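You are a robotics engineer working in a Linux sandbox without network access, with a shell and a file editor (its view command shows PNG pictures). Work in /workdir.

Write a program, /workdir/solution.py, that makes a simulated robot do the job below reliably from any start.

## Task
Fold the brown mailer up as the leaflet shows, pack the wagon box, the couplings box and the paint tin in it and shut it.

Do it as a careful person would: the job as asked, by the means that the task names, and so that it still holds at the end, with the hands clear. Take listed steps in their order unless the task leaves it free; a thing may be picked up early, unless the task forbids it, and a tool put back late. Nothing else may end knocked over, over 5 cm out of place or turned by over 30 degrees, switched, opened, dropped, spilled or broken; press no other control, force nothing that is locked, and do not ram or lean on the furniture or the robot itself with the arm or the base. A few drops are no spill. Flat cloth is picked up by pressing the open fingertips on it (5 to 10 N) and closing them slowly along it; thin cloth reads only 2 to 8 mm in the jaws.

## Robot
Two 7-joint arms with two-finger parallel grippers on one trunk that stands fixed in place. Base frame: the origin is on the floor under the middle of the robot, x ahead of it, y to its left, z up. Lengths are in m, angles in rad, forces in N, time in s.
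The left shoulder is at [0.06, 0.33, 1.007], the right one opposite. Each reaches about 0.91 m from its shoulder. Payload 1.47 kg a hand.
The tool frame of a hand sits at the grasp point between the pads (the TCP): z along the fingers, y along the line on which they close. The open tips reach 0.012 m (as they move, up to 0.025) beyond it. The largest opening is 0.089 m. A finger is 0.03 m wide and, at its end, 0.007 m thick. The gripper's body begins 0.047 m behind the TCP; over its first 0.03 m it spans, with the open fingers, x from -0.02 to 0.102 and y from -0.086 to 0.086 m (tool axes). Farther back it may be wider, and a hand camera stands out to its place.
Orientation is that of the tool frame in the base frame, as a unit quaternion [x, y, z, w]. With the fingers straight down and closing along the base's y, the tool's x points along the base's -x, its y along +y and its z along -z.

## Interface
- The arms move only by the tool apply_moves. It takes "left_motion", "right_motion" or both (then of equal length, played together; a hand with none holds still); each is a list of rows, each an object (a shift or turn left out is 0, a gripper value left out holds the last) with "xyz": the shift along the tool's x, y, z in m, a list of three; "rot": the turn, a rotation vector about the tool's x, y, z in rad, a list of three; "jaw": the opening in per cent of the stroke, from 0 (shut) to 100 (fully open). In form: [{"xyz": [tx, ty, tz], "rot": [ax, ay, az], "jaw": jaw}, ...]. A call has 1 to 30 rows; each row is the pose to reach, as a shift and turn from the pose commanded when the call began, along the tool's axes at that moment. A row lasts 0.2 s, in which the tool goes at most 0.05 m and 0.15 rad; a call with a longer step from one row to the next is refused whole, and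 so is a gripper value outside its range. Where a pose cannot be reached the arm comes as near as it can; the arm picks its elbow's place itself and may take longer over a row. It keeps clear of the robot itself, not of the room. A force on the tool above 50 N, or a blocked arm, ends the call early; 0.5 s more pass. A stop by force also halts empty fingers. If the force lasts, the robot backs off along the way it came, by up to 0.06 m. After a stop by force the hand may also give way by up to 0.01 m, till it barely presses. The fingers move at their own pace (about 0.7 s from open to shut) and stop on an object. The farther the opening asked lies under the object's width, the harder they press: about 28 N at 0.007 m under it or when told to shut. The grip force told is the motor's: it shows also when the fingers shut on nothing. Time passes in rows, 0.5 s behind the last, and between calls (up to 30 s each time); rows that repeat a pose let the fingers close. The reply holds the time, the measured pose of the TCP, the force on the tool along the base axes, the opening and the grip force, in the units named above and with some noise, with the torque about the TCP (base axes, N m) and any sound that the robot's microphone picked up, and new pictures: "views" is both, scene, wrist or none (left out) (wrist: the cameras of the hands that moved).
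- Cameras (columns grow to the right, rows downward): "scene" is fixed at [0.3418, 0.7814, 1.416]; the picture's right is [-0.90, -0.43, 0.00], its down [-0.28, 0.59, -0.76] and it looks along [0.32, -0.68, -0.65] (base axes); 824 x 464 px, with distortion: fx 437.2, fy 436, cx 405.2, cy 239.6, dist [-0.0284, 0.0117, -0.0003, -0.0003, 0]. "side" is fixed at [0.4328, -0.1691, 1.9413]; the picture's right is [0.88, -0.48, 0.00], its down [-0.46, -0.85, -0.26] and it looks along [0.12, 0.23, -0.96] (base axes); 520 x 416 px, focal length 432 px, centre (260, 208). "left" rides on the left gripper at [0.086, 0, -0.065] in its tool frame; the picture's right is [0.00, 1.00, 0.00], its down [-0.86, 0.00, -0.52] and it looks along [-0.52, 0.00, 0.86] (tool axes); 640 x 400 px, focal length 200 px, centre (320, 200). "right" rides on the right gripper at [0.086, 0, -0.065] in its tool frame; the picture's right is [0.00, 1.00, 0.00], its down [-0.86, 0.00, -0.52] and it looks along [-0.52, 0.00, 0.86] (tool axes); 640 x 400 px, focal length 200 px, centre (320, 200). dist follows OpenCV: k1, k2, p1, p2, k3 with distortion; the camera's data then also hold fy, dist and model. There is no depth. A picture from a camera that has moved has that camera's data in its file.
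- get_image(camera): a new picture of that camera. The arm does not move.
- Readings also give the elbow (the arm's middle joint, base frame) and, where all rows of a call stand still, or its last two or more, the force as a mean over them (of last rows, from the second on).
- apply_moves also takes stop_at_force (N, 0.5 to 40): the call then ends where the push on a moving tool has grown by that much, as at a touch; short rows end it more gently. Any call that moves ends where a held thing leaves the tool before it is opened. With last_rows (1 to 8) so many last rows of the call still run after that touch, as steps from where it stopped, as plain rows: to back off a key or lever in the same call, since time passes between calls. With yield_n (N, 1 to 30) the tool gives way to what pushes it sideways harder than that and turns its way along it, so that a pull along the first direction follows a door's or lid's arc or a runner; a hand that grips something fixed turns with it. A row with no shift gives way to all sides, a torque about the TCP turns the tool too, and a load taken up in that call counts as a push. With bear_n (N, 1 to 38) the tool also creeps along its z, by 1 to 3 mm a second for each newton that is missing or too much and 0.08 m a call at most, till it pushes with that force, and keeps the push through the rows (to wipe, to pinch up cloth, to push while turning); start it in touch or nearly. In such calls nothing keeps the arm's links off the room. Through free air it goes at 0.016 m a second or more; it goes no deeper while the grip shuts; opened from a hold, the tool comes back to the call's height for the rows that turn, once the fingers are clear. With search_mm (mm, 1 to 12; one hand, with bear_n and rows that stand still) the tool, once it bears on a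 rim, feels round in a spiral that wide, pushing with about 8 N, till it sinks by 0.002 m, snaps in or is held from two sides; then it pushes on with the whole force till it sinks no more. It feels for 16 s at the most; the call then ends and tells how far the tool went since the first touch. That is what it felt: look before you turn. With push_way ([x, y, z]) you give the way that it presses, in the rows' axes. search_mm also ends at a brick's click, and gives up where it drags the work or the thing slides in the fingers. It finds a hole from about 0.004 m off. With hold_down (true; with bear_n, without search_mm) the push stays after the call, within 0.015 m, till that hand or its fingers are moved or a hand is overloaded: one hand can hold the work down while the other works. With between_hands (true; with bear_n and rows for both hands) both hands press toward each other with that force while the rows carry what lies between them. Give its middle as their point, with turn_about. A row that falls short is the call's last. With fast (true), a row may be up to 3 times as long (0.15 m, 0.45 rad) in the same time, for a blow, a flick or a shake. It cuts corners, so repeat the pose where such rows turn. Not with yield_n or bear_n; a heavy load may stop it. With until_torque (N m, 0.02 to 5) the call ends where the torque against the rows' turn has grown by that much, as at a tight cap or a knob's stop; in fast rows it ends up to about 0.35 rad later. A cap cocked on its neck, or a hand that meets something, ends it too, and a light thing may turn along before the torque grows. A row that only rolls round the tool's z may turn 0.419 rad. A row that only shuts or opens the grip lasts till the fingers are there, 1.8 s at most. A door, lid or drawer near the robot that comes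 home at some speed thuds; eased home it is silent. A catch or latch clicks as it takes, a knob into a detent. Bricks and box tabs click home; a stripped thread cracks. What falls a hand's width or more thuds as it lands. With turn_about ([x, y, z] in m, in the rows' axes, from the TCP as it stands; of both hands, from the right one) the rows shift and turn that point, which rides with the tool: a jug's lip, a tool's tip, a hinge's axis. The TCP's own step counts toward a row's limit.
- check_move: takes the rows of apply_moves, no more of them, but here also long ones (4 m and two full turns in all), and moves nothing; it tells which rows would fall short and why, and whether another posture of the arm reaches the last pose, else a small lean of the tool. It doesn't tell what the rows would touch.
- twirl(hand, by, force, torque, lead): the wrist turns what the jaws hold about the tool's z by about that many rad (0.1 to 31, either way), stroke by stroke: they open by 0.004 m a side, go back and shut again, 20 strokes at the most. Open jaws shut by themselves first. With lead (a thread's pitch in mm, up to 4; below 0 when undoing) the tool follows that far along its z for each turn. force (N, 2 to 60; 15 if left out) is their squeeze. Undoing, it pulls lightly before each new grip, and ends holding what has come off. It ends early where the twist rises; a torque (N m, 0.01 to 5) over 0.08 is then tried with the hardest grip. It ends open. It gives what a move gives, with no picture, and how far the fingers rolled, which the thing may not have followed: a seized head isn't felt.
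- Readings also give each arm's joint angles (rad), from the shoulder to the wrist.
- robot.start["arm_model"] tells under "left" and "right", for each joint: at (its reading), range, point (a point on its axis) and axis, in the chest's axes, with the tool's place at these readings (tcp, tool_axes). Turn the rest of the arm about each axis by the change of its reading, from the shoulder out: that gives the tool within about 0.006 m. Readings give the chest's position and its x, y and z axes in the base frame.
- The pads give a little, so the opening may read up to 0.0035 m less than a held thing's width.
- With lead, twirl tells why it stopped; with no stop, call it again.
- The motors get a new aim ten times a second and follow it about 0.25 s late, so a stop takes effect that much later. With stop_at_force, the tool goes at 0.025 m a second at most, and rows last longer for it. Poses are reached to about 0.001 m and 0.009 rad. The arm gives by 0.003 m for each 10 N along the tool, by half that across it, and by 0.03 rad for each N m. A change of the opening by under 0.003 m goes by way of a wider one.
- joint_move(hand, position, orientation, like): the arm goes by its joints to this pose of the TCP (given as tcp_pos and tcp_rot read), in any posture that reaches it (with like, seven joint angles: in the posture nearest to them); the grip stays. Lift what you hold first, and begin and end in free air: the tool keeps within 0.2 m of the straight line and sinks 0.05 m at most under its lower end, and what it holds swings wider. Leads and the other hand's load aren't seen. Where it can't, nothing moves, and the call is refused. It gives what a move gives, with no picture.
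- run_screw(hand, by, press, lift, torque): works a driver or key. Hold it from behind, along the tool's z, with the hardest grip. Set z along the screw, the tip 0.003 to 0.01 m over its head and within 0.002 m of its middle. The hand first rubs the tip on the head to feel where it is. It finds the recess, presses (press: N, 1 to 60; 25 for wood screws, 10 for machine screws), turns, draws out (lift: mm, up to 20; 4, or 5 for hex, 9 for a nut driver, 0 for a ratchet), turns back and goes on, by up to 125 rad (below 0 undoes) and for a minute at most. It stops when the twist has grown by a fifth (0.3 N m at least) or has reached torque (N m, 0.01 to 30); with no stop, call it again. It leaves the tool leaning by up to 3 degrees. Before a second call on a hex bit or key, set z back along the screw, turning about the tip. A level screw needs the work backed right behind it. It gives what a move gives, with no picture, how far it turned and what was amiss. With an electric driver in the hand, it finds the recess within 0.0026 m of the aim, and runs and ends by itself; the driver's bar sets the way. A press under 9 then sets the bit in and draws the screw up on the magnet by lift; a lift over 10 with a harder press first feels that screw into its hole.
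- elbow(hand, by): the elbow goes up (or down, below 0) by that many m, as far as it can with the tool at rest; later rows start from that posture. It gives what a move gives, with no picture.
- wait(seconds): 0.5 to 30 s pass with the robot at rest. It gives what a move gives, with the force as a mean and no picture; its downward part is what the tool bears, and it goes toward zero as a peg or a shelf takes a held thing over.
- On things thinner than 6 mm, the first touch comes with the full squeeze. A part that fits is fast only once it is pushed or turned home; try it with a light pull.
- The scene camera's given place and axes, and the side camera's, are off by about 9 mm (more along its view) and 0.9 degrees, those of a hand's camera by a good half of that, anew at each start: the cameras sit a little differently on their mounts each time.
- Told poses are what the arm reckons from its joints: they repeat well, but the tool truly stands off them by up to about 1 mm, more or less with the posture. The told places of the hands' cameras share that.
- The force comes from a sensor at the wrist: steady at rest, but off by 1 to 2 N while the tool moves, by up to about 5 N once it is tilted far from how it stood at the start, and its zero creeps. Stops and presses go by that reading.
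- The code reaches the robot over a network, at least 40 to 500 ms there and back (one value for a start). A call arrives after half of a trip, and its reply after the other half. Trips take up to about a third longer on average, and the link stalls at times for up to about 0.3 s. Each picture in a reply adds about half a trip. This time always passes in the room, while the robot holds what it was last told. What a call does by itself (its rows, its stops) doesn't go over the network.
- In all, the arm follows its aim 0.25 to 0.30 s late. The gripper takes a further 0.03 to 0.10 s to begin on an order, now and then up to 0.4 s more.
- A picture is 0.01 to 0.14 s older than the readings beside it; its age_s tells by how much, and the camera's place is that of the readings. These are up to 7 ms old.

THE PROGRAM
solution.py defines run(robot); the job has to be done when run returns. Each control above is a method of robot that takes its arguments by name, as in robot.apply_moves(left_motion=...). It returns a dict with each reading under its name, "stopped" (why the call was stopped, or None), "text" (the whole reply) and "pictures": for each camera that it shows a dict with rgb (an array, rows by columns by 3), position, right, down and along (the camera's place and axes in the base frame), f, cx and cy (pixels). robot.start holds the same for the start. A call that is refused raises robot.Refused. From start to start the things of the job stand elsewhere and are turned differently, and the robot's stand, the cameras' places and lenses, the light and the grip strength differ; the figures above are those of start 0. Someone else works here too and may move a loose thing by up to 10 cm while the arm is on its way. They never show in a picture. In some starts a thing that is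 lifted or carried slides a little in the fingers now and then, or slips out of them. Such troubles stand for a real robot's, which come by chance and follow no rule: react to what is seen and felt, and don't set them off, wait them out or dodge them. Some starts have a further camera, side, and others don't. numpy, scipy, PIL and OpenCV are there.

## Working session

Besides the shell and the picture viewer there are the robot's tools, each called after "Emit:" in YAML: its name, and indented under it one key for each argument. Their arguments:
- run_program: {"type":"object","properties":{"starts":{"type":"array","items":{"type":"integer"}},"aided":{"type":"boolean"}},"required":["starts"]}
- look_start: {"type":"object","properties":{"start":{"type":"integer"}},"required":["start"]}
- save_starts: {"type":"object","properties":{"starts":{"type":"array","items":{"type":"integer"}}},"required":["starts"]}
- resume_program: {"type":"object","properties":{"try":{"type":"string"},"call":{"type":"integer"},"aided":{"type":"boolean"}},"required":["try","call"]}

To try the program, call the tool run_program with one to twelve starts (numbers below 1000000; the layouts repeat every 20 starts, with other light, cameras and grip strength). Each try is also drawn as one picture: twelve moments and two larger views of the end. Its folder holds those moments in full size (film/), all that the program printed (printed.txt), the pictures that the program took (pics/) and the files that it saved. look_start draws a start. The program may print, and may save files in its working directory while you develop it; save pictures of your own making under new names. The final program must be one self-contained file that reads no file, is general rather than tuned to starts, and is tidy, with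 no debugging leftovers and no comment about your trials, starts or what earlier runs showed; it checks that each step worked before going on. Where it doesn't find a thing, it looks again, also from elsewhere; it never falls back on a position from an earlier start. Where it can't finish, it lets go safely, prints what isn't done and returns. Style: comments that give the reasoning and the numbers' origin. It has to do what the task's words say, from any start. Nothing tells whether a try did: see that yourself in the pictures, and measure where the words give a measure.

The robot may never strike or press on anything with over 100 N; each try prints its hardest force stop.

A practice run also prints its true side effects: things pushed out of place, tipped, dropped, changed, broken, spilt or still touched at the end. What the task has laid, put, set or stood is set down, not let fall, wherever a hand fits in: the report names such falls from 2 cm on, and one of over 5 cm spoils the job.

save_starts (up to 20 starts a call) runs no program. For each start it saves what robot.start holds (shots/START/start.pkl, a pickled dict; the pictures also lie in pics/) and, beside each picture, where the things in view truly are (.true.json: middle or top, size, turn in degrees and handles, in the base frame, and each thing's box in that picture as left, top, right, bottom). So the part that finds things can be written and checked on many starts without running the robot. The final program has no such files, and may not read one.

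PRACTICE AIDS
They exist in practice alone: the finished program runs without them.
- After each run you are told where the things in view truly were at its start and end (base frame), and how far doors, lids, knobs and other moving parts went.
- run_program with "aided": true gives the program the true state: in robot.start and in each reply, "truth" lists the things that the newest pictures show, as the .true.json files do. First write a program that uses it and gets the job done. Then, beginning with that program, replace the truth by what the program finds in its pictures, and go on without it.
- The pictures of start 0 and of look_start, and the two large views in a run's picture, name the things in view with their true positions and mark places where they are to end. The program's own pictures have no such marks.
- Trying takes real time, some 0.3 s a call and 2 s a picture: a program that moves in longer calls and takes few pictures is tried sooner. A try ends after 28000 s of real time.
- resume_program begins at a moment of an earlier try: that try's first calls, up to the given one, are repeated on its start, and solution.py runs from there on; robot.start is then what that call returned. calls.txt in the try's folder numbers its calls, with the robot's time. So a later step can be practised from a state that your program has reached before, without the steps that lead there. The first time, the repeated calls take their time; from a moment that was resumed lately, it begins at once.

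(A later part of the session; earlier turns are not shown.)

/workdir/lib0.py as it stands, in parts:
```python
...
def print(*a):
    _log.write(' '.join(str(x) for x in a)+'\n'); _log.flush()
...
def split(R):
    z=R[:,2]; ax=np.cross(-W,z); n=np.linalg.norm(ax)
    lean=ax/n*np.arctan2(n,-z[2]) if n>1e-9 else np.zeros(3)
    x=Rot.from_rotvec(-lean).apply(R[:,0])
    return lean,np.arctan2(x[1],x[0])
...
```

Emit:
run_program:
  starts: [120,121,122,123,124,125,126,127,128,129]

```text
start 120: the program ran to its end; ended at 760 s after 362 calls; force stops 0; side effects: none; picture: runs/066_start120/film.png
truly, at the start (base frame, m): brown mailer middle [0.564, 0.237, 0.741], turned -76.0 degrees; wagon box middle [0.673, -0.213, 0.761], turned 163.0 degrees; brown mailer inside top [0.568, 0.238, 0.743], turned -76.0 degrees; couplings box middle [0.693, -0.134, 0.756], turned 152.0 degrees; paint tin middle [0.739, -0.072, 0.761], turned 159.0 degrees; brown mailer front wall middle [0.48, 0.216, 0.741], turned to 0.0 degrees (shut 90.0, open 0.0); brown mailer left front ear middle [0.454, 0.328, 0.741], turned to -0.0 degrees (shut 90.0, open 0.0); brown mailer right front ear middle [0.508, 0.105, 0.741], turned to -0.0 degrees (shut 90.0, open 0.0); brown mailer left outer wall middle [0.535, 0.357, 0.741], turned to -0.0 degrees (shut 90.0, open 0.0); brown mailer left wall top middle [0.527, 0.39, 0.741], turned to 0.0 degrees (shut 90.0, open 0.0); brown mailer right outer wall middle [0.593, 0.116, 0.741], turned to -0.0 degrees (shut 90.0, open 0.0); brown mailer left inner wall middle [0.519, 0.422, 0.741], turned to 0.0 degrees (shut 90.0, open 0.0); brown mailer right wall top middle [0.601, 0.083, 0.741], turned to 0.0 degrees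 (shut 90.0, open 0.0); brown mailer back wall middle [0.649, 0.257, 0.741], turned to -0.0 degrees (shut 90.0, open 0.0); brown mailer left back ear middle [0.62, 0.369, 0.741], turned to 0.0 degrees (shut 90.0, open 0.0); brown mailer right inner wall middle [0.609, 0.051, 0.741], turned to 0.0 degrees (shut 90.0, open 0.0)
truly, at the end (base frame, m): brown mailer middle [0.427, 0.13, 0.741], turned -88.0 degrees; wagon box middle [0.405, 0.152, 0.758], turned -89.0 degrees; brown mailer inside top [0.431, 0.13, 0.743], turned -88.0 degrees; couplings box middle [0.451, 0.154, 0.753], turned -89.0 degrees; paint tin middle [0.429, 0.078, 0.758], turned -114.0 degrees; brown mailer right wall top middle [0.429, 0.039, 0.802], turned to 92.9 degrees (shut 90.0, open 0.0); brown mailer left wall top middle [0.424, 0.22, 0.802], turned to 94.5 degrees (shut 90.0, open 0.0); brown mailer right outer wall middle [0.429, 0.036, 0.772], turned to 89.5 degrees (shut 90.0, open 0.0); brown mailer right lid wing middle [0.432, 0.047, 0.778], turned to 89.0 degrees (shut 90.0, open 0.0); brown mailer right back ear middle [0.461, 0.04, 0.771], turned to 89.5 degrees (shut 90.0, open 0.0); brown mailer right inner wall middle [0.429, 0.043, 0.772], turned to 86.4 degrees (shut 90.0, open 0.0); brown mailer left back ear middle [0.457, 0.221, 0.771], turned to 89.5 degrees (shut 90.0, open 0.0); brown mailer right front ear middle [0.395, 0.039, 0.772], turned to 89.5 degrees (shut 90.0, open 0.0); brown mailer left outer wall middle [0.424, 0.223, 0.772], turned to 89.5 degrees (shut 90.0, open 0.0); brown mailer left lid wing middle [0.428, 0.212, 0.778], turned to 89.0 degrees (shut 90.0, open 0.0); brown mailer left inner wall middle [0.424, 0.216, 0.772], turned to 84.8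 degrees (shut 90.0, open 0.0)
truly, parts that move: brown mailer front wall turns from 90 (shut) to 0 (open) degrees: 0 at the start, -0.8 to 133 on the way, 85.7 at the end; brown mailer left front ear turns from 90 (shut) to 0 (open) degrees: -0 at the start, -0 to 150.4 on the way, 89.5 at the end; brown mailer right front ear turns from 90 (shut) to 0 (open) degrees: -0 at the start, -0 to 150.1 on the way, 89.5 at the end; brown mailer left outer wall turns from 90 (shut) to 0 (open) degrees: -0 at the start, -0 to 90.4 on the way, 89.5 at the end; brown mailer left wall top turns from 90 (shut) to 0 (open) degrees: 0 at the start, 0 to 98.5 on the way, 94.5 at the end; brown mailer right outer wall turns from 90 (shut) to 0 (open) degrees: -0 at the start, -0.1 to 90.4 on the way, 89.5 at the end; brown mailer left inner wall turns from 90 (shut) to 0 (open) degrees: 0 at the start, 0 to 106.9 on the way, 84.8 at the end; brown mailer right wall top turns from 90 (shut) to 0 (open) degrees: 0 at the start, 0 to 98.3 on the way, 92.9 at the end
Broke off: the paint tin is not in the jaws
The mailer is folded, packed and shut.

start 121: the program ran to its end; ended at 748 s after 351 calls; force stops 0; side effects: none; picture: runs/066_start121/film.png
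truly, at the start (base frame, m): brown mailer middle [0.458, 0.211, 0.741], turned -105.0 degrees; wagon box middle [0.652, -0.15, 0.761], turned -11.0 degrees; brown mailer inside top [0.462, 0.21, 0.743], turned -105.0 degrees; couplings box middle [0.641, -0.23, 0.756], turned -22.0 degrees; paint tin middle [0.602, -0.298, 0.761], turned -15.0 degrees; brown mailer right outer wall middle [0.427, 0.091, 0.741], turned to -0.0 degrees (shut 90.0, open 0.0); brown mailer right wall top middle [0.418, 0.058, 0.741], turned to 0.0 degrees (shut 90.0, open 0.0); brown mailer right back ear middle [0.512, 0.078, 0.741], turned to 0.0 degrees (shut 90.0, open 0.0); brown mailer right front ear middle [0.346, 0.121, 0.741], turned to -0.0 degrees (shut 90.0, open 0.0); brown mailer back wall middle [0.543, 0.188, 0.741], turned to -0.0 degrees (shut 90.0, open 0.0); brown mailer front wall middle [0.375, 0.233, 0.741], turned to 0.0 degrees (shut 90.0, open 0.0); brown mailer right inner wall middle [0.41, 0.026, 0.741], turned to 0.0 degrees (shut 90.0, open 0.0); brown mailer right lid wing middle [0.599, 0.066, 0.741], turned to 0.0 degrees (shut 90.0, open 0.0); brown mailer lid middle [0.625, 0.167, 0.741], turned to -0.0 degrees (shut 90.0, open 0.0); brown mailer left outer wall middle [0.49, 0.331, 0.741], turned to -0.0 degrees (shut 90.0, open 0.0); brown mailer left back ear middle [0.57, 0.3, 0.741], turned to 0.0 degrees (shut 90.0, open 0.0)
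truly, at the end (base frame, m): brown mailer middle [0.409, 0.128, 0.741], turned -87.0 degrees; wagon box middle [0.394, 0.149, 0.758], turned 92.0 degrees; brown mailer inside top [0.413, 0.128, 0.743], turned -87.0 degrees; couplings box middle [0.44, 0.15, 0.753], turned 92.0 degrees; paint tin middle [0.417, 0.072, 0.758], turned 77.0 degrees; brown mailer right wall top middle [0.413, 0.038, 0.802], turned to 91.9 degrees (shut 90.0, open 0.0); brown mailer left wall top middle [0.405, 0.218, 0.802], turned to 93.3 degrees (shut 90.0, open 0.0); brown mailer right outer wall middle [0.413, 0.034, 0.772], turned to 89.5 degrees (shut 90.0, open 0.0); brown mailer right lid wing middle [0.414, 0.045, 0.778], turned to 89.0 degrees (shut 90.0, open 0.0); brown mailer left back ear middle [0.436, 0.219, 0.77], turned to 89.5 degrees (shut 90.0, open 0.0); brown mailer right inner wall middle [0.413, 0.041, 0.772], turned to 87.5 degrees (shut 90.0, open 0.0); brown mailer left outer wall middle [0.405, 0.221, 0.772], turned to 89.6 degrees (shut 90.0, open 0.0); brown mailer right front ear middle [0.38, 0.036, 0.772], turned to 89.5 degrees (shut 90.0, open 0.0); brown mailer left lid wing middle [0.406, 0.21, 0.778], turned to 89.0 degrees (shut 90.0, open 0.0); brown mailer left inner wall middle [0.406, 0.214, 0.772], turned to 86.0 degrees (shut 90.0, open 0.0); brown mailer left front ear middle [0.372, 0.216, 0.772], turned to 89.5 degrees (shut 90.0, open 0.0)
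truly, parts that move: brown mailer right outer wall turns from 90 (shut) to 0 (open) degrees: -0 at the start, -0.1 to 90.4 on the way, 89.5 at the end; brown mailer right wall top turns from 90 (shut) to 0 (open) degrees: 0 at the start, 0 to 99.2 on the way, 91.9 at the end; brown mailer right back ear turns from 90 (shut) to 0 (open) degrees: 0 at the start, 0 to 138.5 on the way, 89.5 at the end; brown mailer right front ear turns from 90 (shut) to 0 (open) degrees: -0 at the start, -0.1 to 158.3 on the way, 89.5 at the end; brown mailer back wall turns from 90 (shut) to 0 (open) degrees: -0 at the start, -0 to 133 on the way, 91.3 at the end; brown mailer front wall turns from 90 (shut) to 0 (open) degrees: 0 at the start, 0 to 134.2 on the way, 86.9 at the end; brown mailer right inner wall turns from 90 (shut) to 0 (open) degrees: 0 at the start, 0 to 105.5 on the way, 87.5 at the end; brown mailer right lid wing turns from 90 (shut) to 0 (open) degrees: 0 at the start, 0 to 110 on the way, 89 at the end
Broke off: stopped in row 14 (right hand): the held thing left the tool; the commanded pose is now the measured one
The mailer is folded, packed and shut.

start 122: the program ran to its end; ended at 722 s after 350 calls; force stops 0; side effects: none; picture: runs/066_start122/film.png
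truly, at the start (base frame, m): brown mailer middle [0.345, 0.181, 0.741], turned -78.0 degrees; wagon box middle [0.347, -0.136, 0.761], turned 90.0 degrees; brown mailer inside top [0.349, 0.181, 0.743], turned -78.0 degrees; couplings box middle [0.427, -0.131, 0.756], turned 79.0 degrees; paint tin middle [0.501, -0.156, 0.761], turned 86.0 degrees; goods board middle [0.422, -0.141, 0.743], turned 86.0 degrees; brown mailer back wall middle [0.431, 0.199, 0.741], turned to -0.0 degrees (shut 90.0, open 0.0); brown mailer left back ear middle [0.406, 0.311, 0.741], turned to 0.0 degrees (shut 90.0, open 0.0); brown mailer right inner wall middle [0.385, -0.006, 0.741], turned to 0.0 degrees (shut 90.0, open 0.0); brown mailer lid middle [0.514, 0.216, 0.741], turned to -0.0 degrees (shut 90.0, open 0.0); brown mailer left outer wall middle [0.32, 0.302, 0.741], turned to -0.0 degrees (shut 90.0, open 0.0); brown mailer left lid wing middle [0.493, 0.318, 0.741], turned to 0.0 degrees (shut 90.0, open 0.0); brown mailer left wall top middle [0.313, 0.335, 0.741], turned to 0.0 degrees (shut 90.0, open 0.0); brown mailer right back ear middle [0.453, 0.086, 0.741], turned to 0.0 degrees (shut 90.0, open 0.0); brown mailer right wall top middle [0.378, 0.026, 0.741], turned to 0.0 degrees (shut 90.0, open 0.0); brown mailer front wall middle [0.26, 0.163, 0.741], turned to 0.0 degrees (shut 90.0, open 0.0)
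truly, at the end (base frame, m): brown mailer middle [0.395, 0.127, 0.741], turned -88.0 degrees; wagon box middle [0.377, 0.149, 0.758], turned 92.0 degrees; couplings box middle [0.422, 0.15, 0.753], turned -88.0 degrees; paint tin middle [0.4, 0.075, 0.758], turned 157.0 degrees; brown mailer right wall top middle [0.399, 0.037, 0.803], turned to 83.6 degrees (shut 90.0, open 0.0); brown mailer left wall top middle [0.392, 0.217, 0.803], turned to 84.7 degrees (shut 90.0, open 0.0); goods board middle [0.422, -0.141, 0.743], turned 86.0 degrees; brown mailer right outer wall middle [0.399, 0.034, 0.772], turned to 89.5 degrees (shut 90.0, open 0.0); brown mailer left back ear middle [0.426, 0.218, 0.773], turned to 89.4 degrees (shut 90.0, open 0.0); brown mailer right back ear middle [0.433, 0.038, 0.773], turned to 89.5 degrees (shut 90.0, open 0.0); brown mailer right lid wing middle [0.406, 0.045, 0.778], turned to 89.0 degrees (shut 90.0, open 0.0); brown mailer right inner wall middle [0.399, 0.041, 0.773], turned to 95.6 degrees (shut 90.0, open 0.0); brown mailer left outer wall middle [0.391, 0.221, 0.772], turned to 89.5 degrees (shut 90.0, open 0.0); brown mailer left lid wing middle [0.399, 0.21, 0.778], turned to 89.0 degrees (shut 90.0, open 0.0); brown mailer right front ear middle [0.364, 0.036, 0.773], turned to 89.4 degrees (shut 90.0, open 0.0); brown mailer left inner wall middle [0.392, 0.213, 0.773], turned to 94.6 degrees (shut 90.0, open 0.0)
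truly, parts that move: brown mailer back wall turns from 90 (shut) to 0 (open) degrees: -0 at the start, -0 to 131.5 on the way, 85.2 at the end; brown mailer left back ear turns from 90 (shut) to 0 (open) degrees: 0 at the start, 0 to 146.3 on the way, 89.4 at the end; brown mailer right inner wall turns from 90 (shut) to 0 (open) degrees: 0 at the start, 0 to 106.1 on the way, 95.6 at the end; brown mailer lid turns from 90 (shut) to 0 (open) degrees: -0 at the start, -52.5 to 97.2 on the way, 97.2 at the end; brown mailer left outer wall turns from 90 (shut) to 0 (open) degrees: -0 at the start, -0 to 90.4 on the way, 89.5 at the end; brown mailer left lid wing turns from 90 (shut) to 0 (open) degrees: 0 at the start, 0 to 111.1 on the way, 89 at the end; brown mailer left wall top turns from 90 (shut) to 0 (open) degrees: 0 at the start, 0 to 85.5 on the way, 84.7 at the end; brown mailer right back ear turns from 90 (shut) to 0 (open) degrees: 0 at the start, 0 to 145.2 on the way, 89.5 at the end
The mailer is folded, packed and shut.

start 123: the program ran to its end; ended at 791 s after 355 calls; force stops 3, the hardest at 50 N; side effects: none; picture: runs/066_start123/film.png
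truly, at the start (base frame, m): brown mailer middle [0.311, 0.021, 0.741], turned -79.0 degrees; wagon box middle [0.459, -0.351, 0.761], turned 178.0 degrees; brown mailer inside top [0.315, 0.022, 0.743], turned -79.0 degrees; couplings box middle [0.458, -0.271, 0.756], turned 167.0 degrees; paint tin middle [0.486, -0.198, 0.761], turned 174.0 degrees; goods board middle [0.467, -0.277, 0.743], turned 174.0 degrees; brown mailer lid middle [0.481, 0.054, 0.741], turned to -0.0 degrees (shut 90.0, open 0.0); brown mailer back wall middle [0.397, 0.038, 0.741], turned to -0.0 degrees (shut 90.0, open 0.0); brown mailer right lid wing middle [0.501, -0.048, 0.741], turned to 0.0 degrees (shut 90.0, open 0.0); brown mailer right inner wall middle [0.348, -0.166, 0.741], turned to 0.0 degrees (shut 90.0, open 0.0); brown mailer tuck flap middle [0.561, 0.07, 0.741], turned to -0.0 degrees (shut 90.0, open 0.0); brown mailer right back ear middle [0.418, -0.075, 0.741], turned to 0.0 degrees (shut 90.0, open 0.0); brown mailer left lid wing middle [0.461, 0.157, 0.741], turned to 0.0 degrees (shut 90.0, open 0.0); brown mailer left back ear middle [0.373, 0.15, 0.741], turned to 0.0 degrees (shut 90.0, open 0.0); brown mailer right wall top middle [0.342, -0.134, 0.741], turned to 0.0 degrees (shut 90.0, open 0.0); brown mailer right outer wall middle [0.335, -0.101, 0.741], turned to -0.0 degrees (shut 90.0, open 0.0)
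truly, at the end (base frame, m): brown mailer middle [0.397, 0.13, 0.741], turned -90.0 degrees; wagon box middle [0.381, 0.151, 0.758], turned -90.0 degrees; couplings box middle [0.422, 0.151, 0.753], turned -90.0 degrees; paint tin middle [0.398, 0.076, 0.758], turned -113.0 degrees; brown mailer right wall top middle [0.398, 0.04, 0.803], turned to 84.5 degrees (shut 90.0, open 0.0); brown mailer left wall top middle [0.397, 0.22, 0.803], turned to 85.7 degrees (shut 90.0, open 0.0); brown mailer right outer wall middle [0.398, 0.036, 0.772], turned to 89.5 degrees (shut 90.0, open 0.0); brown mailer right back ear middle [0.432, 0.04, 0.773], turned to 89.4 degrees (shut 90.0, open 0.0); brown mailer left back ear middle [0.431, 0.22, 0.773], turned to 89.4 degrees (shut 90.0, open 0.0); brown mailer right lid wing middle [0.405, 0.048, 0.778], turned to 89.0 degrees (shut 90.0, open 0.0); brown mailer right inner wall middle [0.398, 0.044, 0.773], turned to 94.8 degrees (shut 90.0, open 0.0); brown mailer left outer wall middle [0.397, 0.224, 0.772], turned to 89.5 degrees (shut 90.0, open 0.0); brown mailer left lid wing middle [0.404, 0.212, 0.778], turned to 89.0 degrees (shut 90.0, open 0.0); brown mailer right front ear middle [0.363, 0.04, 0.773], turned to 89.4 degrees (shut 90.0, open 0.0); brown mailer left inner wall middle [0.397, 0.216, 0.773], turned to 93.6 degrees (shut 90.0, open 0.0); brown mailer left front ear middle [0.362, 0.22, 0.773], turned to 89.4 degrees (shut 90.0, open 0.0)
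truly, parts that move: brown mailer lid turns from 90 (shut) to 0 (open) degrees: -0 at the start, -52.9 to 96.7 on the way, 96.7 at the end; brown mailer back wall turns from 90 (shut) to 0 (open) degrees: -0 at the start, -0 to 132.3 on the way, 85.2 at the end; brown mailer right lid wing turns from 90 (shut) to 0 (open) degrees: 0 at the start, 0 to 111.3 on the way, 89 at the end; brown mailer right inner wall turns from 90 (shut) to 0 (open) degrees: 0 at the start, 0 to 108.2 on the way, 94.8 at the end; brown mailer tuck flap turns from 90 (shut) to 0 (open) degrees: -0 at the start, -0.9 to 120.6 on the way, 81.9 at the end; brown mailer right back ear turns from 90 (shut) to 0 (open) degrees: 0 at the start, 0 to 136.8 on the way, 89.4 at the end; brown mailer left lid wing turns from 90 (shut) to 0 (open) degrees: 0 at the start, 0 to 111.2 on the way, 89 at the end; brown mailer left back ear turns from 90 (shut) to 0 (open) degrees: 0 at the start, 0 to 145.5 on the way, 89.4 at the end
Broke off: stopped in row 5 (right hand): the force on the tool passed its limit at 50 N (the readings are from after the stop); the commanded pose is now the measured one
The mailer is folded, packed and shut.

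start 124: the program ran to its end; ended at 756 s after 345 calls; force stops 0; side effects: none; picture: runs/066_start124/film.png
truly, at the start (base frame, m): brown mailer middle [0.45, 0.115, 0.741], turned -64.0 degrees; wagon box middle [0.698, -0.181, 0.761], turned -59.0 degrees; brown mailer inside top [0.453, 0.116, 0.743], turned -64.0 degrees; couplings box middle [0.632, -0.226, 0.756], turned -70.0 degrees; paint tin middle [0.556, -0.243, 0.761], turned -63.0 degrees; brown mailer left outer wall middle [0.395, 0.226, 0.741], turned to -0.0 degrees (shut 90.0, open 0.0); brown mailer back wall middle [0.528, 0.153, 0.741], turned to -0.0 degrees (shut 90.0, open 0.0); brown mailer left back ear middle [0.476, 0.255, 0.741], turned to 0.0 degrees (shut 90.0, open 0.0); brown mailer left wall top middle [0.381, 0.257, 0.741], turned to 0.0 degrees (shut 90.0, open 0.0); brown mailer front wall middle [0.372, 0.077, 0.741], turned to 0.0 degrees (shut 90.0, open 0.0); brown mailer left front ear middle [0.322, 0.181, 0.741], turned to -0.0 degrees (shut 90.0, open 0.0); brown mailer left inner wall middle [0.366, 0.287, 0.741], turned to 0.0 degrees (shut 90.0, open 0.0); brown mailer left lid wing middle [0.56, 0.284, 0.741], turned to 0.0 degrees (shut 90.0, open 0.0); brown mailer lid middle [0.605, 0.19, 0.741], turned to -0.0 degrees (shut 90.0, open 0.0); brown mailer right outer wall middle [0.504, 0.003, 0.741], turned to -0.0 degrees (shut 90.0, open 0.0); brown mailer right back ear middle [0.577, 0.049, 0.741], turned to 0.0 degrees (shut 90.0, open 0.0)
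truly, at the end (base frame, m): brown mailer middle [0.403, 0.133, 0.741], turned -89.0 degrees; wagon box middle [0.381, 0.157, 0.758], turned 90.0 degrees; brown mailer inside top [0.407, 0.133, 0.743], turned -89.0 degrees; couplings box middle [0.427, 0.159, 0.753], turned 89.0 degrees; paint tin middle [0.401, 0.082, 0.758], turned 17.0 degrees; brown mailer right wall top middle [0.404, 0.043, 0.802], turned to 92.0 degrees (shut 90.0, open 0.0); brown mailer left wall top middle [0.402, 0.223, 0.802], turned to 93.3 degrees (shut 90.0, open 0.0); brown mailer right outer wall middle [0.405, 0.04, 0.772], turned to 89.5 degrees (shut 90.0, open 0.0); brown mailer right lid wing middle [0.406, 0.051, 0.778], turned to 89.0 degrees (shut 90.0, open 0.0); brown mailer right back ear middle [0.436, 0.043, 0.77], turned to 89.5 degrees (shut 90.0, open 0.0); brown mailer right inner wall middle [0.404, 0.047, 0.772], turned to 87.3 degrees (shut 90.0, open 0.0); brown mailer left back ear middle [0.434, 0.224, 0.77], turned to 89.5 degrees (shut 90.0, open 0.0); brown mailer left outer wall middle [0.402, 0.227, 0.772], turned to 89.5 degrees (shut 90.0, open 0.0); brown mailer left lid wing middle [0.404, 0.216, 0.778], turned to 89.0 degrees (shut 90.0, open 0.0); brown mailer right front ear middle [0.372, 0.043, 0.772], turned to 89.5 degrees (shut 90.0, open 0.0); brown mailer left inner wall middle [0.402, 0.22, 0.772], turned to 86.1 degrees (shut 90.0, open 0.0)
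truly, parts that move: brown mailer left outer wall turns from 90 (shut) to 0 (open) degrees: -0 at the start, -0 to 90.4 on the way, 89.5 at the end; brown mailer back wall turns from 90 (shut) to 0 (open) degrees: -0 at the start, -0 to 132.7 on the way, 90.4 at the end; brown mailer left back ear turns from 90 (shut) to 0 (open) degrees: 0 at the start, 0 to 145.7 on the way, 89.5 at the end; brown mailer left wall top turns from 90 (shut) to 0 (open) degrees: 0 at the start, 0 to 98.6 on the way, 93.3 at the end; brown mailer front wall turns from 90 (shut) to 0 (open) degrees: 0 at the start, 0 to 134 on the way, 87.2 at the end; brown mailer left front ear turns from 90 (shut) to 0 (open) degrees: -0 at the start, -0 to 150.1 on the way, 89.5 at the end; brown mailer left inner wall turns from 90 (shut) to 0 (open) degrees: 0 at the start, 0 to 107.3 on the way, 86.1 at the end; brown mailer left lid wing turns from 90 (shut) to 0 (open) degrees: 0 at the start, 0 to 110.2 on the way, 89 at the end
The mailer is folded, packed and shut.

start 125: the program ran to its end; ended at 752 s after 373 calls; force stops 0; side effects: none; picture: runs/066_start125/film.png
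truly, at the start (base frame, m): brown mailer middle [0.348, 0.133, 0.741], turned -110.0 degrees; wagon box middle [0.413, -0.11, 0.761], turned -2.0 degrees; brown mailer inside top [0.352, 0.132, 0.743], turned -110.0 degrees; couplings box middle [0.415, -0.191, 0.756], turned -13.0 degrees; paint tin middle [0.387, -0.264, 0.761], turned -6.0 degrees; brown mailer back wall middle [0.43, 0.103, 0.741], turned to -0.0 degrees (shut 90.0, open 0.0); brown mailer left back ear middle [0.467, 0.212, 0.741], turned to 0.0 degrees (shut 90.0, open 0.0); brown mailer lid middle [0.51, 0.075, 0.741], turned to -0.0 degrees (shut 90.0, open 0.0); brown mailer left lid wing middle [0.546, 0.173, 0.741], turned to 0.0 degrees (shut 90.0, open 0.0); brown mailer left outer wall middle [0.39, 0.25, 0.741], turned to -0.0 degrees (shut 90.0, open 0.0); goods board middle [0.405, -0.185, 0.743], turned -6.0 degrees; brown mailer left wall top middle [0.401, 0.281, 0.741], turned to 0.0 degrees (shut 90.0, open 0.0); brown mailer right back ear middle [0.39, -0.004, 0.741], turned to 0.0 degrees (shut 90.0, open 0.0); brown mailer right lid wing middle [0.475, -0.024, 0.741], turned to 0.0 degrees (shut 90.0, open 0.0); brown mailer tuck flap middle [0.587, 0.047, 0.741], turned to -0.0 degrees (shut 90.0, open 0.0); brown mailer front wall middle [0.266, 0.162, 0.741], turned to 0.0 degrees (shut 90.0, open 0.0)
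truly, at the end (base frame, m): brown mailer middle [0.412, 0.135, 0.741], turned -86.0 degrees; wagon box middle [0.395, 0.156, 0.758], turned 93.0 degrees; brown mailer inside top [0.416, 0.135, 0.743], turned -86.0 degrees; couplings box middle [0.44, 0.158, 0.753], turned 93.0 degrees; paint tin middle [0.417, 0.082, 0.758], turned 63.0 degrees; brown mailer right wall top middle [0.418, 0.045, 0.802], turned to 91.4 degrees (shut 90.0, open 0.0); brown mailer left wall top middle [0.405, 0.225, 0.802], turned to 93.2 degrees (shut 90.0, open 0.0); goods board middle [0.418, -0.185, 0.743], turned -11.0 degrees; brown mailer right outer wall middle [0.418, 0.041, 0.772], turned to 89.5 degrees (shut 90.0, open 0.0); brown mailer left back ear middle [0.436, 0.227, 0.77], turned to 89.5 degrees (shut 90.0, open 0.0); brown mailer left outer wall middle [0.405, 0.228, 0.772], turned to 89.6 degrees (shut 90.0, open 0.0); brown mailer right lid wing middle [0.418, 0.052, 0.778], turned to 89.0 degrees (shut 90.0, open 0.0); brown mailer right inner wall middle [0.418, 0.048, 0.772], turned to 87.9 degrees (shut 90.0, open 0.0); brown mailer left lid wing middle [0.407, 0.217, 0.778], turned to 89.0 degrees (shut 90.0, open 0.0); brown mailer right back ear middle [0.449, 0.047, 0.77], turned to 89.5 degrees (shut 90.0, open 0.0); brown mailer right front ear middle [0.384, 0.042, 0.772], turned to 89.5 degrees (shut 90.0, open 0.0)
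truly, parts that move: brown mailer back wall turns from 90 (shut) to 0 (open) degrees: -0 at the start, -0 to 132.7 on the way, 91.3 at the end; brown mailer left back ear turns from 90 (shut) to 0 (open) degrees: 0 at the start, 0 to 146.4 on the way, 89.5 at the end; brown mailer lid turns from 90 (shut) to 0 (open) degrees: -0 at the start, -51.5 to 91.2 on the way, 91.2 at the end; brown mailer left lid wing turns from 90 (shut) to 0 (open) degrees: 0 at the start, 0 to 113.2 on the way, 89 at the end; brown mailer left outer wall turns from 90 (shut) to 0 (open) degrees: -0 at the start, -0 to 90.4 on the way, 89.6 at the end; brown mailer left wall top turns from 90 (shut) to 0 (open) degrees: 0 at the start, 0 to 99.2 on the way, 93.2 at the end; brown mailer right back ear turns from 90 (shut) to 0 (open) degrees: 0 at the start, 0 to 145.1 on the way, 89.5 at the end; brown mailer right lid wing turns from 90 (shut) to 0 (open) degrees: 0 at the start, 0 to 109.4 on the way, 89 at the end
Broke off: the paint tin is not in the jaws
The mailer is folded, packed and shut.

start 126: the program ran to its end; ended at 712 s after 341 calls; force stops 0; side effects: none; picture: runs/066_start126/film.png
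truly, at the start (base frame, m): brown mailer middle [0.377, 0.12, 0.741], turned -99.0 degrees; wagon box middle [0.621, -0.155, 0.761], turned -22.0 degrees; brown mailer inside top [0.381, 0.119, 0.743], turned -99.0 degrees; couplings box middle [0.595, -0.231, 0.756], turned -33.0 degrees; paint tin middle [0.545, -0.29, 0.761], turned -26.0 degrees; brown mailer back wall middle [0.463, 0.107, 0.741], turned to -0.0 degrees (shut 90.0, open 0.0); brown mailer left back ear middle [0.479, 0.22, 0.741], turned to 0.0 degrees (shut 90.0, open 0.0); brown mailer left outer wall middle [0.396, 0.243, 0.741], turned to -0.0 degrees (shut 90.0, open 0.0); brown mailer lid middle [0.547, 0.093, 0.741], turned to -0.0 degrees (shut 90.0, open 0.0); brown mailer left wall top middle [0.401, 0.276, 0.741], turned to 0.0 degrees (shut 90.0, open 0.0); brown mailer left lid wing middle [0.564, 0.197, 0.741], turned to 0.0 degrees (shut 90.0, open 0.0); brown mailer front wall middle [0.291, 0.133, 0.741], turned to 0.0 degrees (shut 90.0, open 0.0); brown mailer right back ear middle [0.444, -0.007, 0.741], turned to 0.0 degrees (shut 90.0, open 0.0); brown mailer left front ear middle [0.31, 0.247, 0.741], turned to -0.0 degrees (shut 90.0, open 0.0); brown mailer left inner wall middle [0.406, 0.309, 0.741], turned to 0.0 degrees (shut 90.0, open 0.0); brown mailer right outer wall middle [0.358, -0.003, 0.741], turned to -0.0 degrees (shut 90.0, open 0.0)
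truly, at the end (base frame, m): brown mailer middle [0.397, 0.13, 0.741], turned -90.0 degrees; brown mailer inside top [0.401, 0.13, 0.743], turned -90.0 degrees; couplings box middle [0.424, 0.153, 0.753], turned 90.0 degrees; brown mailer right wall top middle [0.397, 0.04, 0.803], turned to 88.6 degrees (shut 90.0, open 0.0); brown mailer left wall top middle [0.398, 0.22, 0.803], turned to 89.8 degrees (shut 90.0, open 0.0); brown mailer right outer wall middle [0.397, 0.036, 0.772], turned to 89.5 degrees (shut 90.0, open 0.0); brown mailer right back ear middle [0.43, 0.039, 0.772], turned to 89.5 degrees (shut 90.0, open 0.0); brown mailer right lid wing middle [0.402, 0.047, 0.778], turned to 89.0 degrees (shut 90.0, open 0.0); brown mailer left back ear middle [0.431, 0.22, 0.772], turned to 89.5 degrees (shut 90.0, open 0.0); brown mailer right inner wall middle [0.397, 0.043, 0.773], turned to 90.7 degrees (shut 90.0, open 0.0); brown mailer left outer wall middle [0.398, 0.223, 0.772], turned to 89.5 degrees (shut 90.0, open 0.0); brown mailer left lid wing middle [0.403, 0.212, 0.778], turned to 89.0 degrees (shut 90.0, open 0.0); brown mailer right front ear middle [0.362, 0.04, 0.773], turned to 89.4 degrees (shut 90.0, open 0.0); brown mailer left inner wall middle [0.398, 0.216, 0.773], turned to 89.5 degrees (shut 90.0, open 0.0); brown mailer left front ear middle [0.363, 0.22, 0.773], turned to 89.4 degrees (shut 90.0, open 0.0); brown mailer lid middle [0.402, 0.13, 0.8], turned to 95.5 degrees (shut 90.0, open 0.0)
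truly, parts that move: brown mailer back wall turns from 90 (shut) to 0 (open) degrees: -0 at the start, -0 to 132 on the way, 86.5 at the end; brown mailer left back ear turns from 90 (shut) to 0 (open) degrees: 0 at the start, 0 to 146.8 on the way, 89.5 at the end; brown mailer left outer wall turns from 90 (shut) to 0 (open) degrees: -0 at the start, -0 to 90.3 on the way, 89.5 at the end; brown mailer lid turns from 90 (shut) to 0 (open) degrees: -0 at the start, -52.4 to 95.5 on the way, 95.5 at the end; brown mailer left wall top turns from 90 (shut) to 0 (open) degrees: 0 at the start, 0 to 89.9 on the way, 89.8 at the end; brown mailer left lid wing turns from 90 (shut) to 0 (open) degrees: 0 at the start, 0 to 111.6 on the way, 89 at the end; brown mailer front wall turns from 90 (shut) to 0 (open) degrees: 0 at the start, 0 to 133.1 on the way, 84.1 at the end; brown mailer right back ear turns from 90 (shut) to 0 (open) degrees: 0 at the start, 0 to 146.5 on the way, 89.5 at the end
The mailer is folded, packed and shut.

start 127: the program ran to its end; ended at 766 s after 342 calls; force stops 0; side effects: none; picture: runs/066_start127/film.png
truly, at the start (base frame, m): brown mailer middle [0.361, 0.179, 0.741], turned -74.0 degrees; wagon box middle [0.565, -0.185, 0.761], turned 157.0 degrees; brown mailer inside top [0.365, 0.18, 0.743], turned -74.0 degrees; couplings box middle [0.592, -0.109, 0.756], turned 146.0 degrees; paint tin middle [0.643, -0.051, 0.761], turned 153.0 degrees; brown mailer back wall middle [0.445, 0.202, 0.741], turned to -0.0 degrees (shut 90.0, open 0.0); brown mailer right inner wall middle [0.413, -0.005, 0.741], turned to 0.0 degrees (shut 90.0, open 0.0); brown mailer right back ear middle [0.475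, 0.091, 0.741], turned to 0.0 degrees (shut 90.0, open 0.0); brown mailer lid middle [0.527, 0.226, 0.741], turned to -0.0 degrees (shut 90.0, open 0.0); goods board middle [0.599, -0.118, 0.743], turned 153.0 degrees; brown mailer right outer wall middle [0.395, 0.059, 0.741], turned to -0.0 degrees (shut 90.0, open 0.0); brown mailer left back ear middle [0.412, 0.312, 0.741], turned to 0.0 degrees (shut 90.0, open 0.0); brown mailer right wall top middle [0.404, 0.027, 0.741], turned to 0.0 degrees (shut 90.0, open 0.0); brown mailer right lid wing middle [0.556, 0.125, 0.741], turned to 0.0 degrees (shut 90.0, open 0.0); brown mailer left outer wall middle [0.327, 0.298, 0.741], turned to -0.0 degrees (shut 90.0, open 0.0); brown mailer front wall middle [0.278, 0.155, 0.741], turned to 0.0 degrees (shut 90.0, open 0.0)
truly, at the end (base frame, m): brown mailer middle [0.399, 0.143, 0.741], turned -89.0 degrees; wagon box middle [0.381, 0.165, 0.758], turned -89.0 degrees; brown mailer inside top [0.403, 0.143, 0.743], turned -89.0 degrees; couplings box middle [0.425, 0.166, 0.753], turned -89.0 degrees; paint tin middle [0.401, 0.091, 0.758], turned -141.0 degrees; brown mailer right wall top middle [0.401, 0.053, 0.802], turned to 92.8 degrees (shut 90.0, open 0.0); brown mailer left wall top middle [0.397, 0.233, 0.802], turned to 94.0 degrees (shut 90.0, open 0.0); brown mailer right outer wall middle [0.401, 0.049, 0.772], turned to 89.6 degrees (shut 90.0, open 0.0); brown mailer left back ear middle [0.428, 0.234, 0.77], turned to 89.5 degrees (shut 90.0, open 0.0); brown mailer left outer wall middle [0.397, 0.236, 0.772], turned to 89.6 degrees (shut 90.0, open 0.0); brown mailer right lid wing middle [0.401, 0.061, 0.778], turned to 89.0 degrees (shut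 90.0, open 0.0); brown mailer right back ear middle [0.431, 0.054, 0.77], turned to 89.5 degrees (shut 90.0, open 0.0); brown mailer left lid wing middle [0.397, 0.225, 0.778], turned to 89.0 degrees (shut 90.0, open 0.0); brown mailer right inner wall middle [0.401, 0.057, 0.772], turned to 86.5 degrees (shut 90.0, open 0.0); brown mailer left inner wall middle [0.397, 0.229, 0.772], turned to 85.3 degrees (shut 90.0, open 0.0); brown mailer right front ear middle [0.368, 0.052, 0.772], turned to 89.5 degrees (shut 90.0, open 0.0)
truly, parts that move: brown mailer back wall turns from 90 (shut) to 0 (open) degrees: -0 at the start, -0 to 132.1 on the way, 91.3 at the end; brown mailer right inner wall turns from 90 (shut) to 0 (open) degrees: 0 at the start, 0 to 109.4 on the way, 86.5 at the end; brown mailer right back ear turns from 90 (shut) to 0 (open) degrees: 0 at the start, 0 to 145.6 on the way, 89.5 at the end; brown mailer lid turns from 90 (shut) to 0 (open) degrees: -0 at the start, -51.4 to 90.5 on the way, 90.5 at the end; brown mailer right outer wall turns from 90 (shut) to 0 (open) degrees: -0 at the start, -0.1 to 90.4 on the way, 89.6 at the end; brown mailer left back ear turns from 90 (shut) to 0 (open) degrees: 0 at the start, 0 to 145.9 on the way, 89.5 at the end; brown mailer right wall top turns from 90 (shut) to 0 (open) degrees: 0 at the start, 0 to 98.3 on the way, 92.8 at the end; brown mailer right lid wing turns from 90 (shut) to 0 (open) degrees: 0 at the start, 0 to 112.9 on the way, 89 at the end
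The mailer is folded, packed and shut.

start 128: the program ran to its end; ended at 852 s after 408 calls; force stops 1, the hardest at 50 N; side effects: none; picture: runs/066_start128/film.png
truly, at the start (base frame, m): brown mailer middle [0.356, 0.154, 0.741], turned -118.0 degrees; wagon box middle [0.468, -0.232, 0.761], turned -124.0 degrees; brown mailer inside top [0.359, 0.152, 0.743], turned -118.0 degrees; couplings box middle [0.398, -0.191, 0.756], turned -135.0 degrees; paint tin middle [0.351, -0.129, 0.761], turned -128.0 degrees; brown mailer back wall middle [0.433, 0.113, 0.741], turned to -0.0 degrees (shut 90.0, open 0.0); brown mailer left back ear middle [0.485, 0.216, 0.741], turned to 0.0 degrees (shut 90.0, open 0.0); brown mailer left outer wall middle [0.413, 0.264, 0.741], turned to -0.0 degrees (shut 90.0, open 0.0); brown mailer left wall top middle [0.429, 0.294, 0.741], turned to 0.0 degrees (shut 90.0, open 0.0); brown mailer lid middle [0.509, 0.074, 0.741], turned to -0.0 degrees (shut 90.0, open 0.0); brown mailer left lid wing middle [0.557, 0.166, 0.741], turned to 0.0 degrees (shut 90.0, open 0.0); goods board middle [0.408, -0.186, 0.743], turned -128.0 degrees; brown mailer left inner wall middle [0.444, 0.323, 0.741], turned to 0.0 degrees (shut 90.0, open 0.0); brown mailer front wall middle [0.279, 0.194, 0.741], turned to 0.0 degrees (shut 90.0, open 0.0); brown mailer left front ear middle [0.333, 0.295, 0.741], turned to -0.0 degrees (shut 90.0, open 0.0); brown mailer right back ear middle [0.378, 0.012, 0.741], turned to 0.0 degrees (shut 90.0, open 0.0)
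truly, at the end (base frame, m): brown mailer middle [0.404, 0.205, 0.741], turned -88.0 degrees; wagon box middle [0.384, 0.229, 0.758], turned -89.0 degrees; brown mailer inside top [0.408, 0.205, 0.743], turned -88.0 degrees; couplings box middle [0.431, 0.229, 0.753], turned 91.0 degrees; paint tin middle [0.405, 0.154, 0.758], turned -74.0 degrees; brown mailer right wall top middle [0.407, 0.114, 0.802], turned to 93.5 degrees (shut 90.0, open 0.0); brown mailer left wall top middle [0.401, 0.295, 0.802], turned to 94.8 degrees (shut 90.0, open 0.0); brown mailer right outer wall middle [0.407, 0.111, 0.772], turned to 89.5 degrees (shut 90.0, open 0.0); brown mailer right lid wing middle [0.41, 0.122, 0.778], turned to 89.0 degrees (shut 90.0, open 0.0); brown mailer right back ear middle [0.439, 0.115, 0.771], turned to 89.5 degrees (shut 90.0, open 0.0); brown mailer left back ear middle [0.434, 0.296, 0.771], turned to 89.5 degrees (shut 90.0, open 0.0); brown mailer right inner wall middle [0.407, 0.118, 0.772], turned to 85.8 degrees (shut 90.0, open 0.0); brown mailer left outer wall middle [0.401, 0.298, 0.772], turned to 89.5 degrees (shut 90.0, open 0.0); brown mailer left lid wing middle [0.405, 0.287, 0.778], turned to 89.0 degrees (shut 90.0, open 0.0); brown mailer right front ear middle [0.374, 0.114, 0.772], turned to 89.5 degrees (shut 90.0, open 0.0); brown mailer left inner wall middle [0.402, 0.291, 0.772], turned to 84.5 degrees (shut 90.0, open 0.0)
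truly, parts that move: brown mailer back wall turns from 90 (shut) to 0 (open) degrees: -0 at the start, -0 to 130.7 on the way, 88.6 at the end; brown mailer left back ear turns from 90 (shut) to 0 (open) degrees: 0 at the start, 0 to 145.8 on the way, 89.5 at the end; brown mailer left outer wall turns from 90 (shut) to 0 (open) degrees: -0 at the start, -0 to 90.3 on the way, 89.5 at the end; brown mailer left wall top turns from 90 (shut) to 0 (open) degrees: 0 at the start, 0 to 99 on the way, 94.8 at the end; brown mailer lid turns from 90 (shut) to 0 (open) degrees: -0 at the start, -53.2 to 93.8 on the way, 93.8 at the end; brown mailer left lid wing turns from 90 (shut) to 0 (open) degrees: 0 at the start, 0 to 110.4 on the way, 89 at the end; brown mailer left inner wall turns from 90 (shut) to 0 (open) degrees: 0 at the start, 0 to 103.7 on the way, 84.5 at the end; brown mailer front wall turns from 90 (shut) to 0 (open) degrees: 0 at the start, 0 to 134.2 on the way, 87 at the end
Broke off: stopped in row 25 (right hand): the held thing left the tool; the commanded pose is now the measured one
Broke off: the couplings box is not in the jaws
The mailer is folded, packed and shut.

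start 129: the program ran to its end; ended at 862 s after 426 calls; force stops 2, the hardest at 50 N; side effects: none; picture: runs/066_start129/film.png
truly, at the start (base frame, m): brown mailer middle [0.689, 0.262, 0.741], turned 122.0 degrees; wagon box middle [0.609, -0.276, 0.761], turned -175.0 degrees; brown mailer inside top [0.686, 0.26, 0.743], turned 122.0 degrees; couplings box middle [0.598, -0.196, 0.756], turned 174.0 degrees; paint tin middle [0.617, -0.121, 0.761], turned -179.0 degrees; brown mailer right back ear middle [0.555, 0.314, 0.741], turned to 0.0 degrees (shut 90.0, open 0.0); brown mailer back wall middle [0.615, 0.216, 0.741], turned to -0.0 degrees (shut 90.0, open 0.0); brown mailer right lid wing middle [0.487, 0.259, 0.741], turned to 0.0 degrees (shut 90.0, open 0.0); brown mailer lid middle [0.543, 0.171, 0.741], turned to -0.0 degrees (shut 90.0, open 0.0); brown mailer right outer wall middle [0.623, 0.367, 0.741], turned to -0.0 degrees (shut 90.0, open 0.0); goods board middle [0.608, -0.201, 0.743], turned -179.0 degrees; brown mailer right wall top middle [0.605, 0.396, 0.741], turned to 0.0 degrees (shut 90.0, open 0.0); brown mailer right inner wall middle [0.588, 0.424, 0.741], turned to 0.0 degrees (shut 90.0, open 0.0); brown mailer left back ear middle [0.678, 0.119, 0.741], turned to 0.0 degrees (shut 90.0, open 0.0); brown mailer tuck flap middle [0.474, 0.127, 0.741], turned to -0.0 degrees (shut 90.0, open 0.0); brown mailer right front ear middle [0.701, 0.405, 0.741], turned to -0.0 degrees (shut 90.0, open 0.0)
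truly, at the end (base frame, m): brown mailer middle [0.488, 0.13, 0.741], turned -89.0 degrees; wagon box middle [0.465, 0.152, 0.758], turned -89.0 degrees; brown mailer inside top [0.492, 0.13, 0.743], turned -89.0 degrees; couplings box middle [0.512, 0.152, 0.753], turned -89.0 degrees; paint tin middle [0.487, 0.079, 0.758], turned -109.0 degrees; brown mailer left wall top middle [0.486, 0.22, 0.802], turned to 92.9 degrees (shut 90.0, open 0.0); brown mailer right wall top middle [0.49, 0.04, 0.802], turned to 91.5 degrees (shut 90.0, open 0.0); brown mailer left outer wall middle [0.486, 0.224, 0.772], turned to 89.6 degrees (shut 90.0, open 0.0); brown mailer left back ear middle [0.517, 0.221, 0.77], turned to 89.5 degrees (shut 90.0, open 0.0); brown mailer left lid wing middle [0.487, 0.212, 0.778], turned to 89.0 degrees (shut 90.0, open 0.0); brown mailer right outer wall middle [0.49, 0.037, 0.772], turned to 89.5 degrees (shut 90.0, open 0.0); brown mailer left inner wall middle [0.487, 0.216, 0.772], turned to 86.5 degrees (shut 90.0, open 0.0); brown mailer right back ear middle [0.521, 0.041, 0.77], turned to 89.5 degrees (shut 90.0, open 0.0); brown mailer right lid wing middle [0.491, 0.048, 0.778], turned to 89.0 degrees (shut 90.0, open 0.0); brown mailer left front ear middle [0.453, 0.219, 0.772], turned to 89.5 degrees (shut 90.0, open 0.0); brown mailer right inner wall middle [0.49, 0.044, 0.772], turned to 87.8 degrees (shut 90.0, open 0.0)
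truly, parts that move: brown mailer right back ear turns from 90 (shut) to 0 (open) degrees: 0 at the start, -0.5 to 147.1 on the way, 89.5 at the end; brown mailer back wall turns from 90 (shut) to 0 (open) degrees: -0 at the start, -0.2 to 134.6 on the way, 91.3 at the end; brown mailer right lid wing turns from 90 (shut) to 0 (open) degrees: 0 at the start, 0 to 113.2 on the way, 89 at the end; brown mailer lid turns from 90 (shut) to 0 (open) degrees: -0 at the start, -50.8 to 91.2 on the way, 91.2 at the end; brown mailer right outer wall turns from 90 (shut) to 0 (open) degrees: -0 at the start, -0.7 to 90.4 on the way, 89.5 at the end; brown mailer right wall top turns from 90 (shut) to 0 (open) degrees: 0 at the start, 0 to 98.4 on the way, 91.5 at the end; brown mailer right inner wall turns from 90 (shut) to 0 (open) degrees: 0 at the start, 0 to 108.6 on the way, 87.8 at the end; brown mailer left back ear turns from 90 (shut) to 0 (open) degrees: 0 at the start, -0.4 to 147.2 on the way, 89.5 at the end
Broke off: the left hand fell short
The mailer is folded, packed and shut.
```

```bash
cd /workdir; ls runs/066_start120 runs/066_start120/film; ls runs/066_start120/pics | tail -4; python3 -c "
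from PIL import Image
im=Image.open('runs/066_start120/film.png'); print(im.size)
import glob
for f in sorted(glob.glob('runs/066_start120/film/*')): print(f, Image.open(f).size) if f.endswith(('png','jpg')) else None
" | tail -4
```

```text
runs/066_start120:
calls.txt
film
film.png
pics
printed.txt
solution.py

runs/066_start120/film:
00_0s.png
01_33s.png
02_69s.png
03_96s.png
04_125s.png
05_183s.png
06_232s.png
07_329s.png
08_409s.png
09_506s.png
10_698s.png
11_760s.png
410_left.json
410_left.png
411_right.json
411_right.png
runs/066_start120/film/08_409s.png (640, 400)
runs/066_start120/film/09_506s.png (640, 400)
runs/066_start120/film/10_698s.png (640, 400)
runs/066_start120/film/11_760s.png (640, 400)
```

View /workdir/runs/066_start128/film.png

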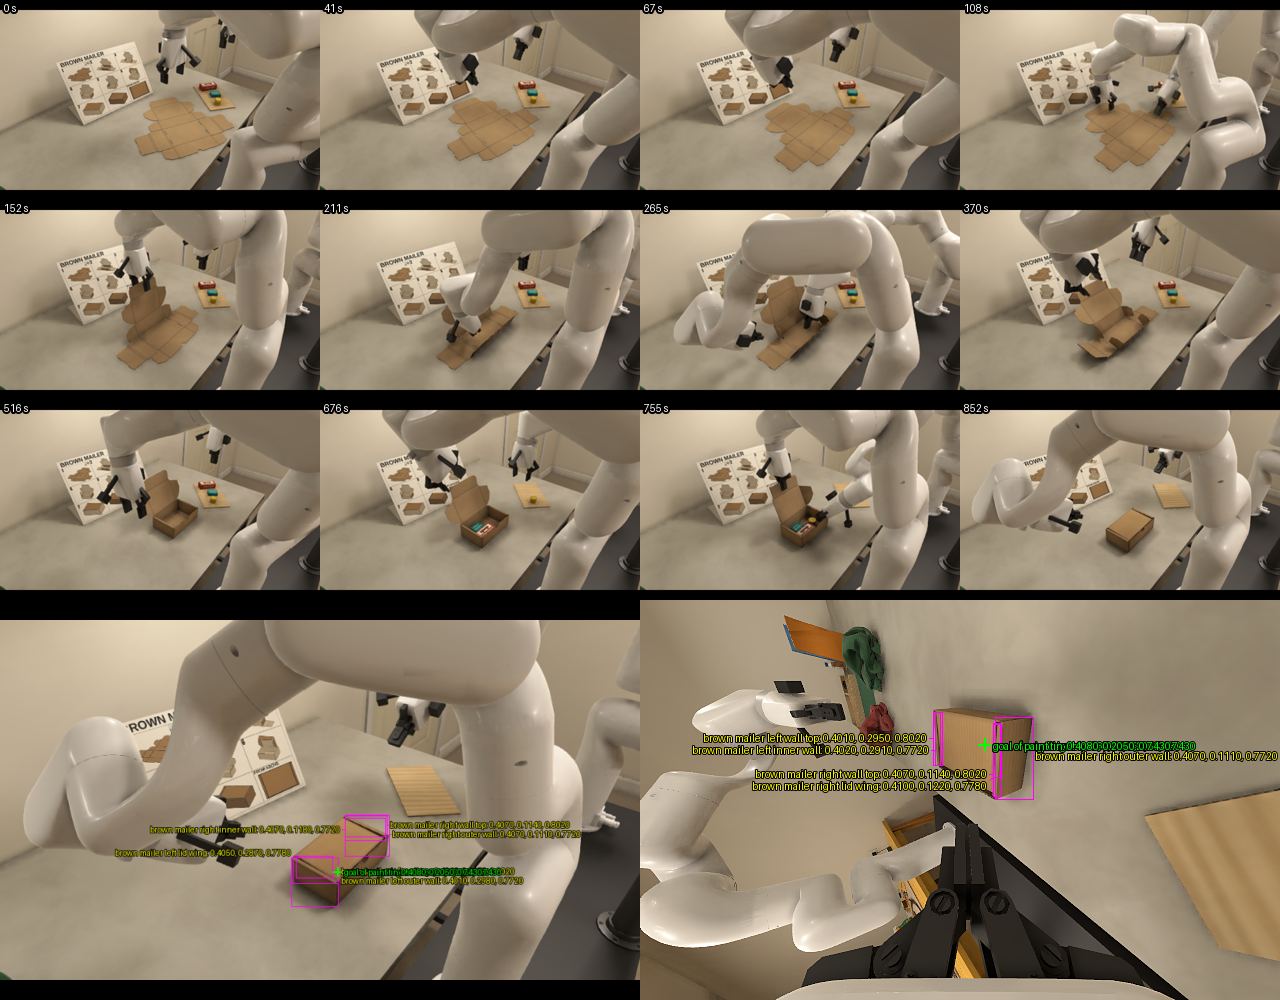

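```bash
cd /workdir && cat > ends.py <<'E'
import sys,glob,json,numpy as np,cv2
run=sys.argv[1]; tiles=[]
def crop(im,c,w=230,h=170):
    x=int(np.clip(c[0]-w/2,0,im.shape[1]-w)); y=int(np.clip(c[1]-h/2,0,im.shape[0]-h)); return im[y:y+h,x:x+w]
for d in sorted(glob.glob(f'runs/{run}_start*')):
    row=[]
    for cam in ('left','right'):
        im=cv2.imread(sorted(glob.glob(f'{d}/pics/*_{cam}.png'))[-1]); row.append(cv2.resize(crop(im,(320,140),190,150),(266,210),interpolation=cv2.INTER_CUBIC))
    im=cv2.imread(sorted(glob.glob(f'{d}/film/*.png'))[-1]); row.append(cv2.resize(im[60:380,120:560],(289,210),interpolation=cv2.INTER_AREA))
    t=np.hstack(row); cv2.putText(t,d.split('start')[1],(4,20),0,0.7,(255,255,255),2); tiles.append(t)
if len(tiles)%2: tiles.append(0*tiles[0])
cv2.imwrite('pics/ends.png',np.vstack([np.hstack(tiles[i:i+2]) for i in range(0,len(tiles),2)]))
E
python3 ends.py 066
```

```text
(no output)
```

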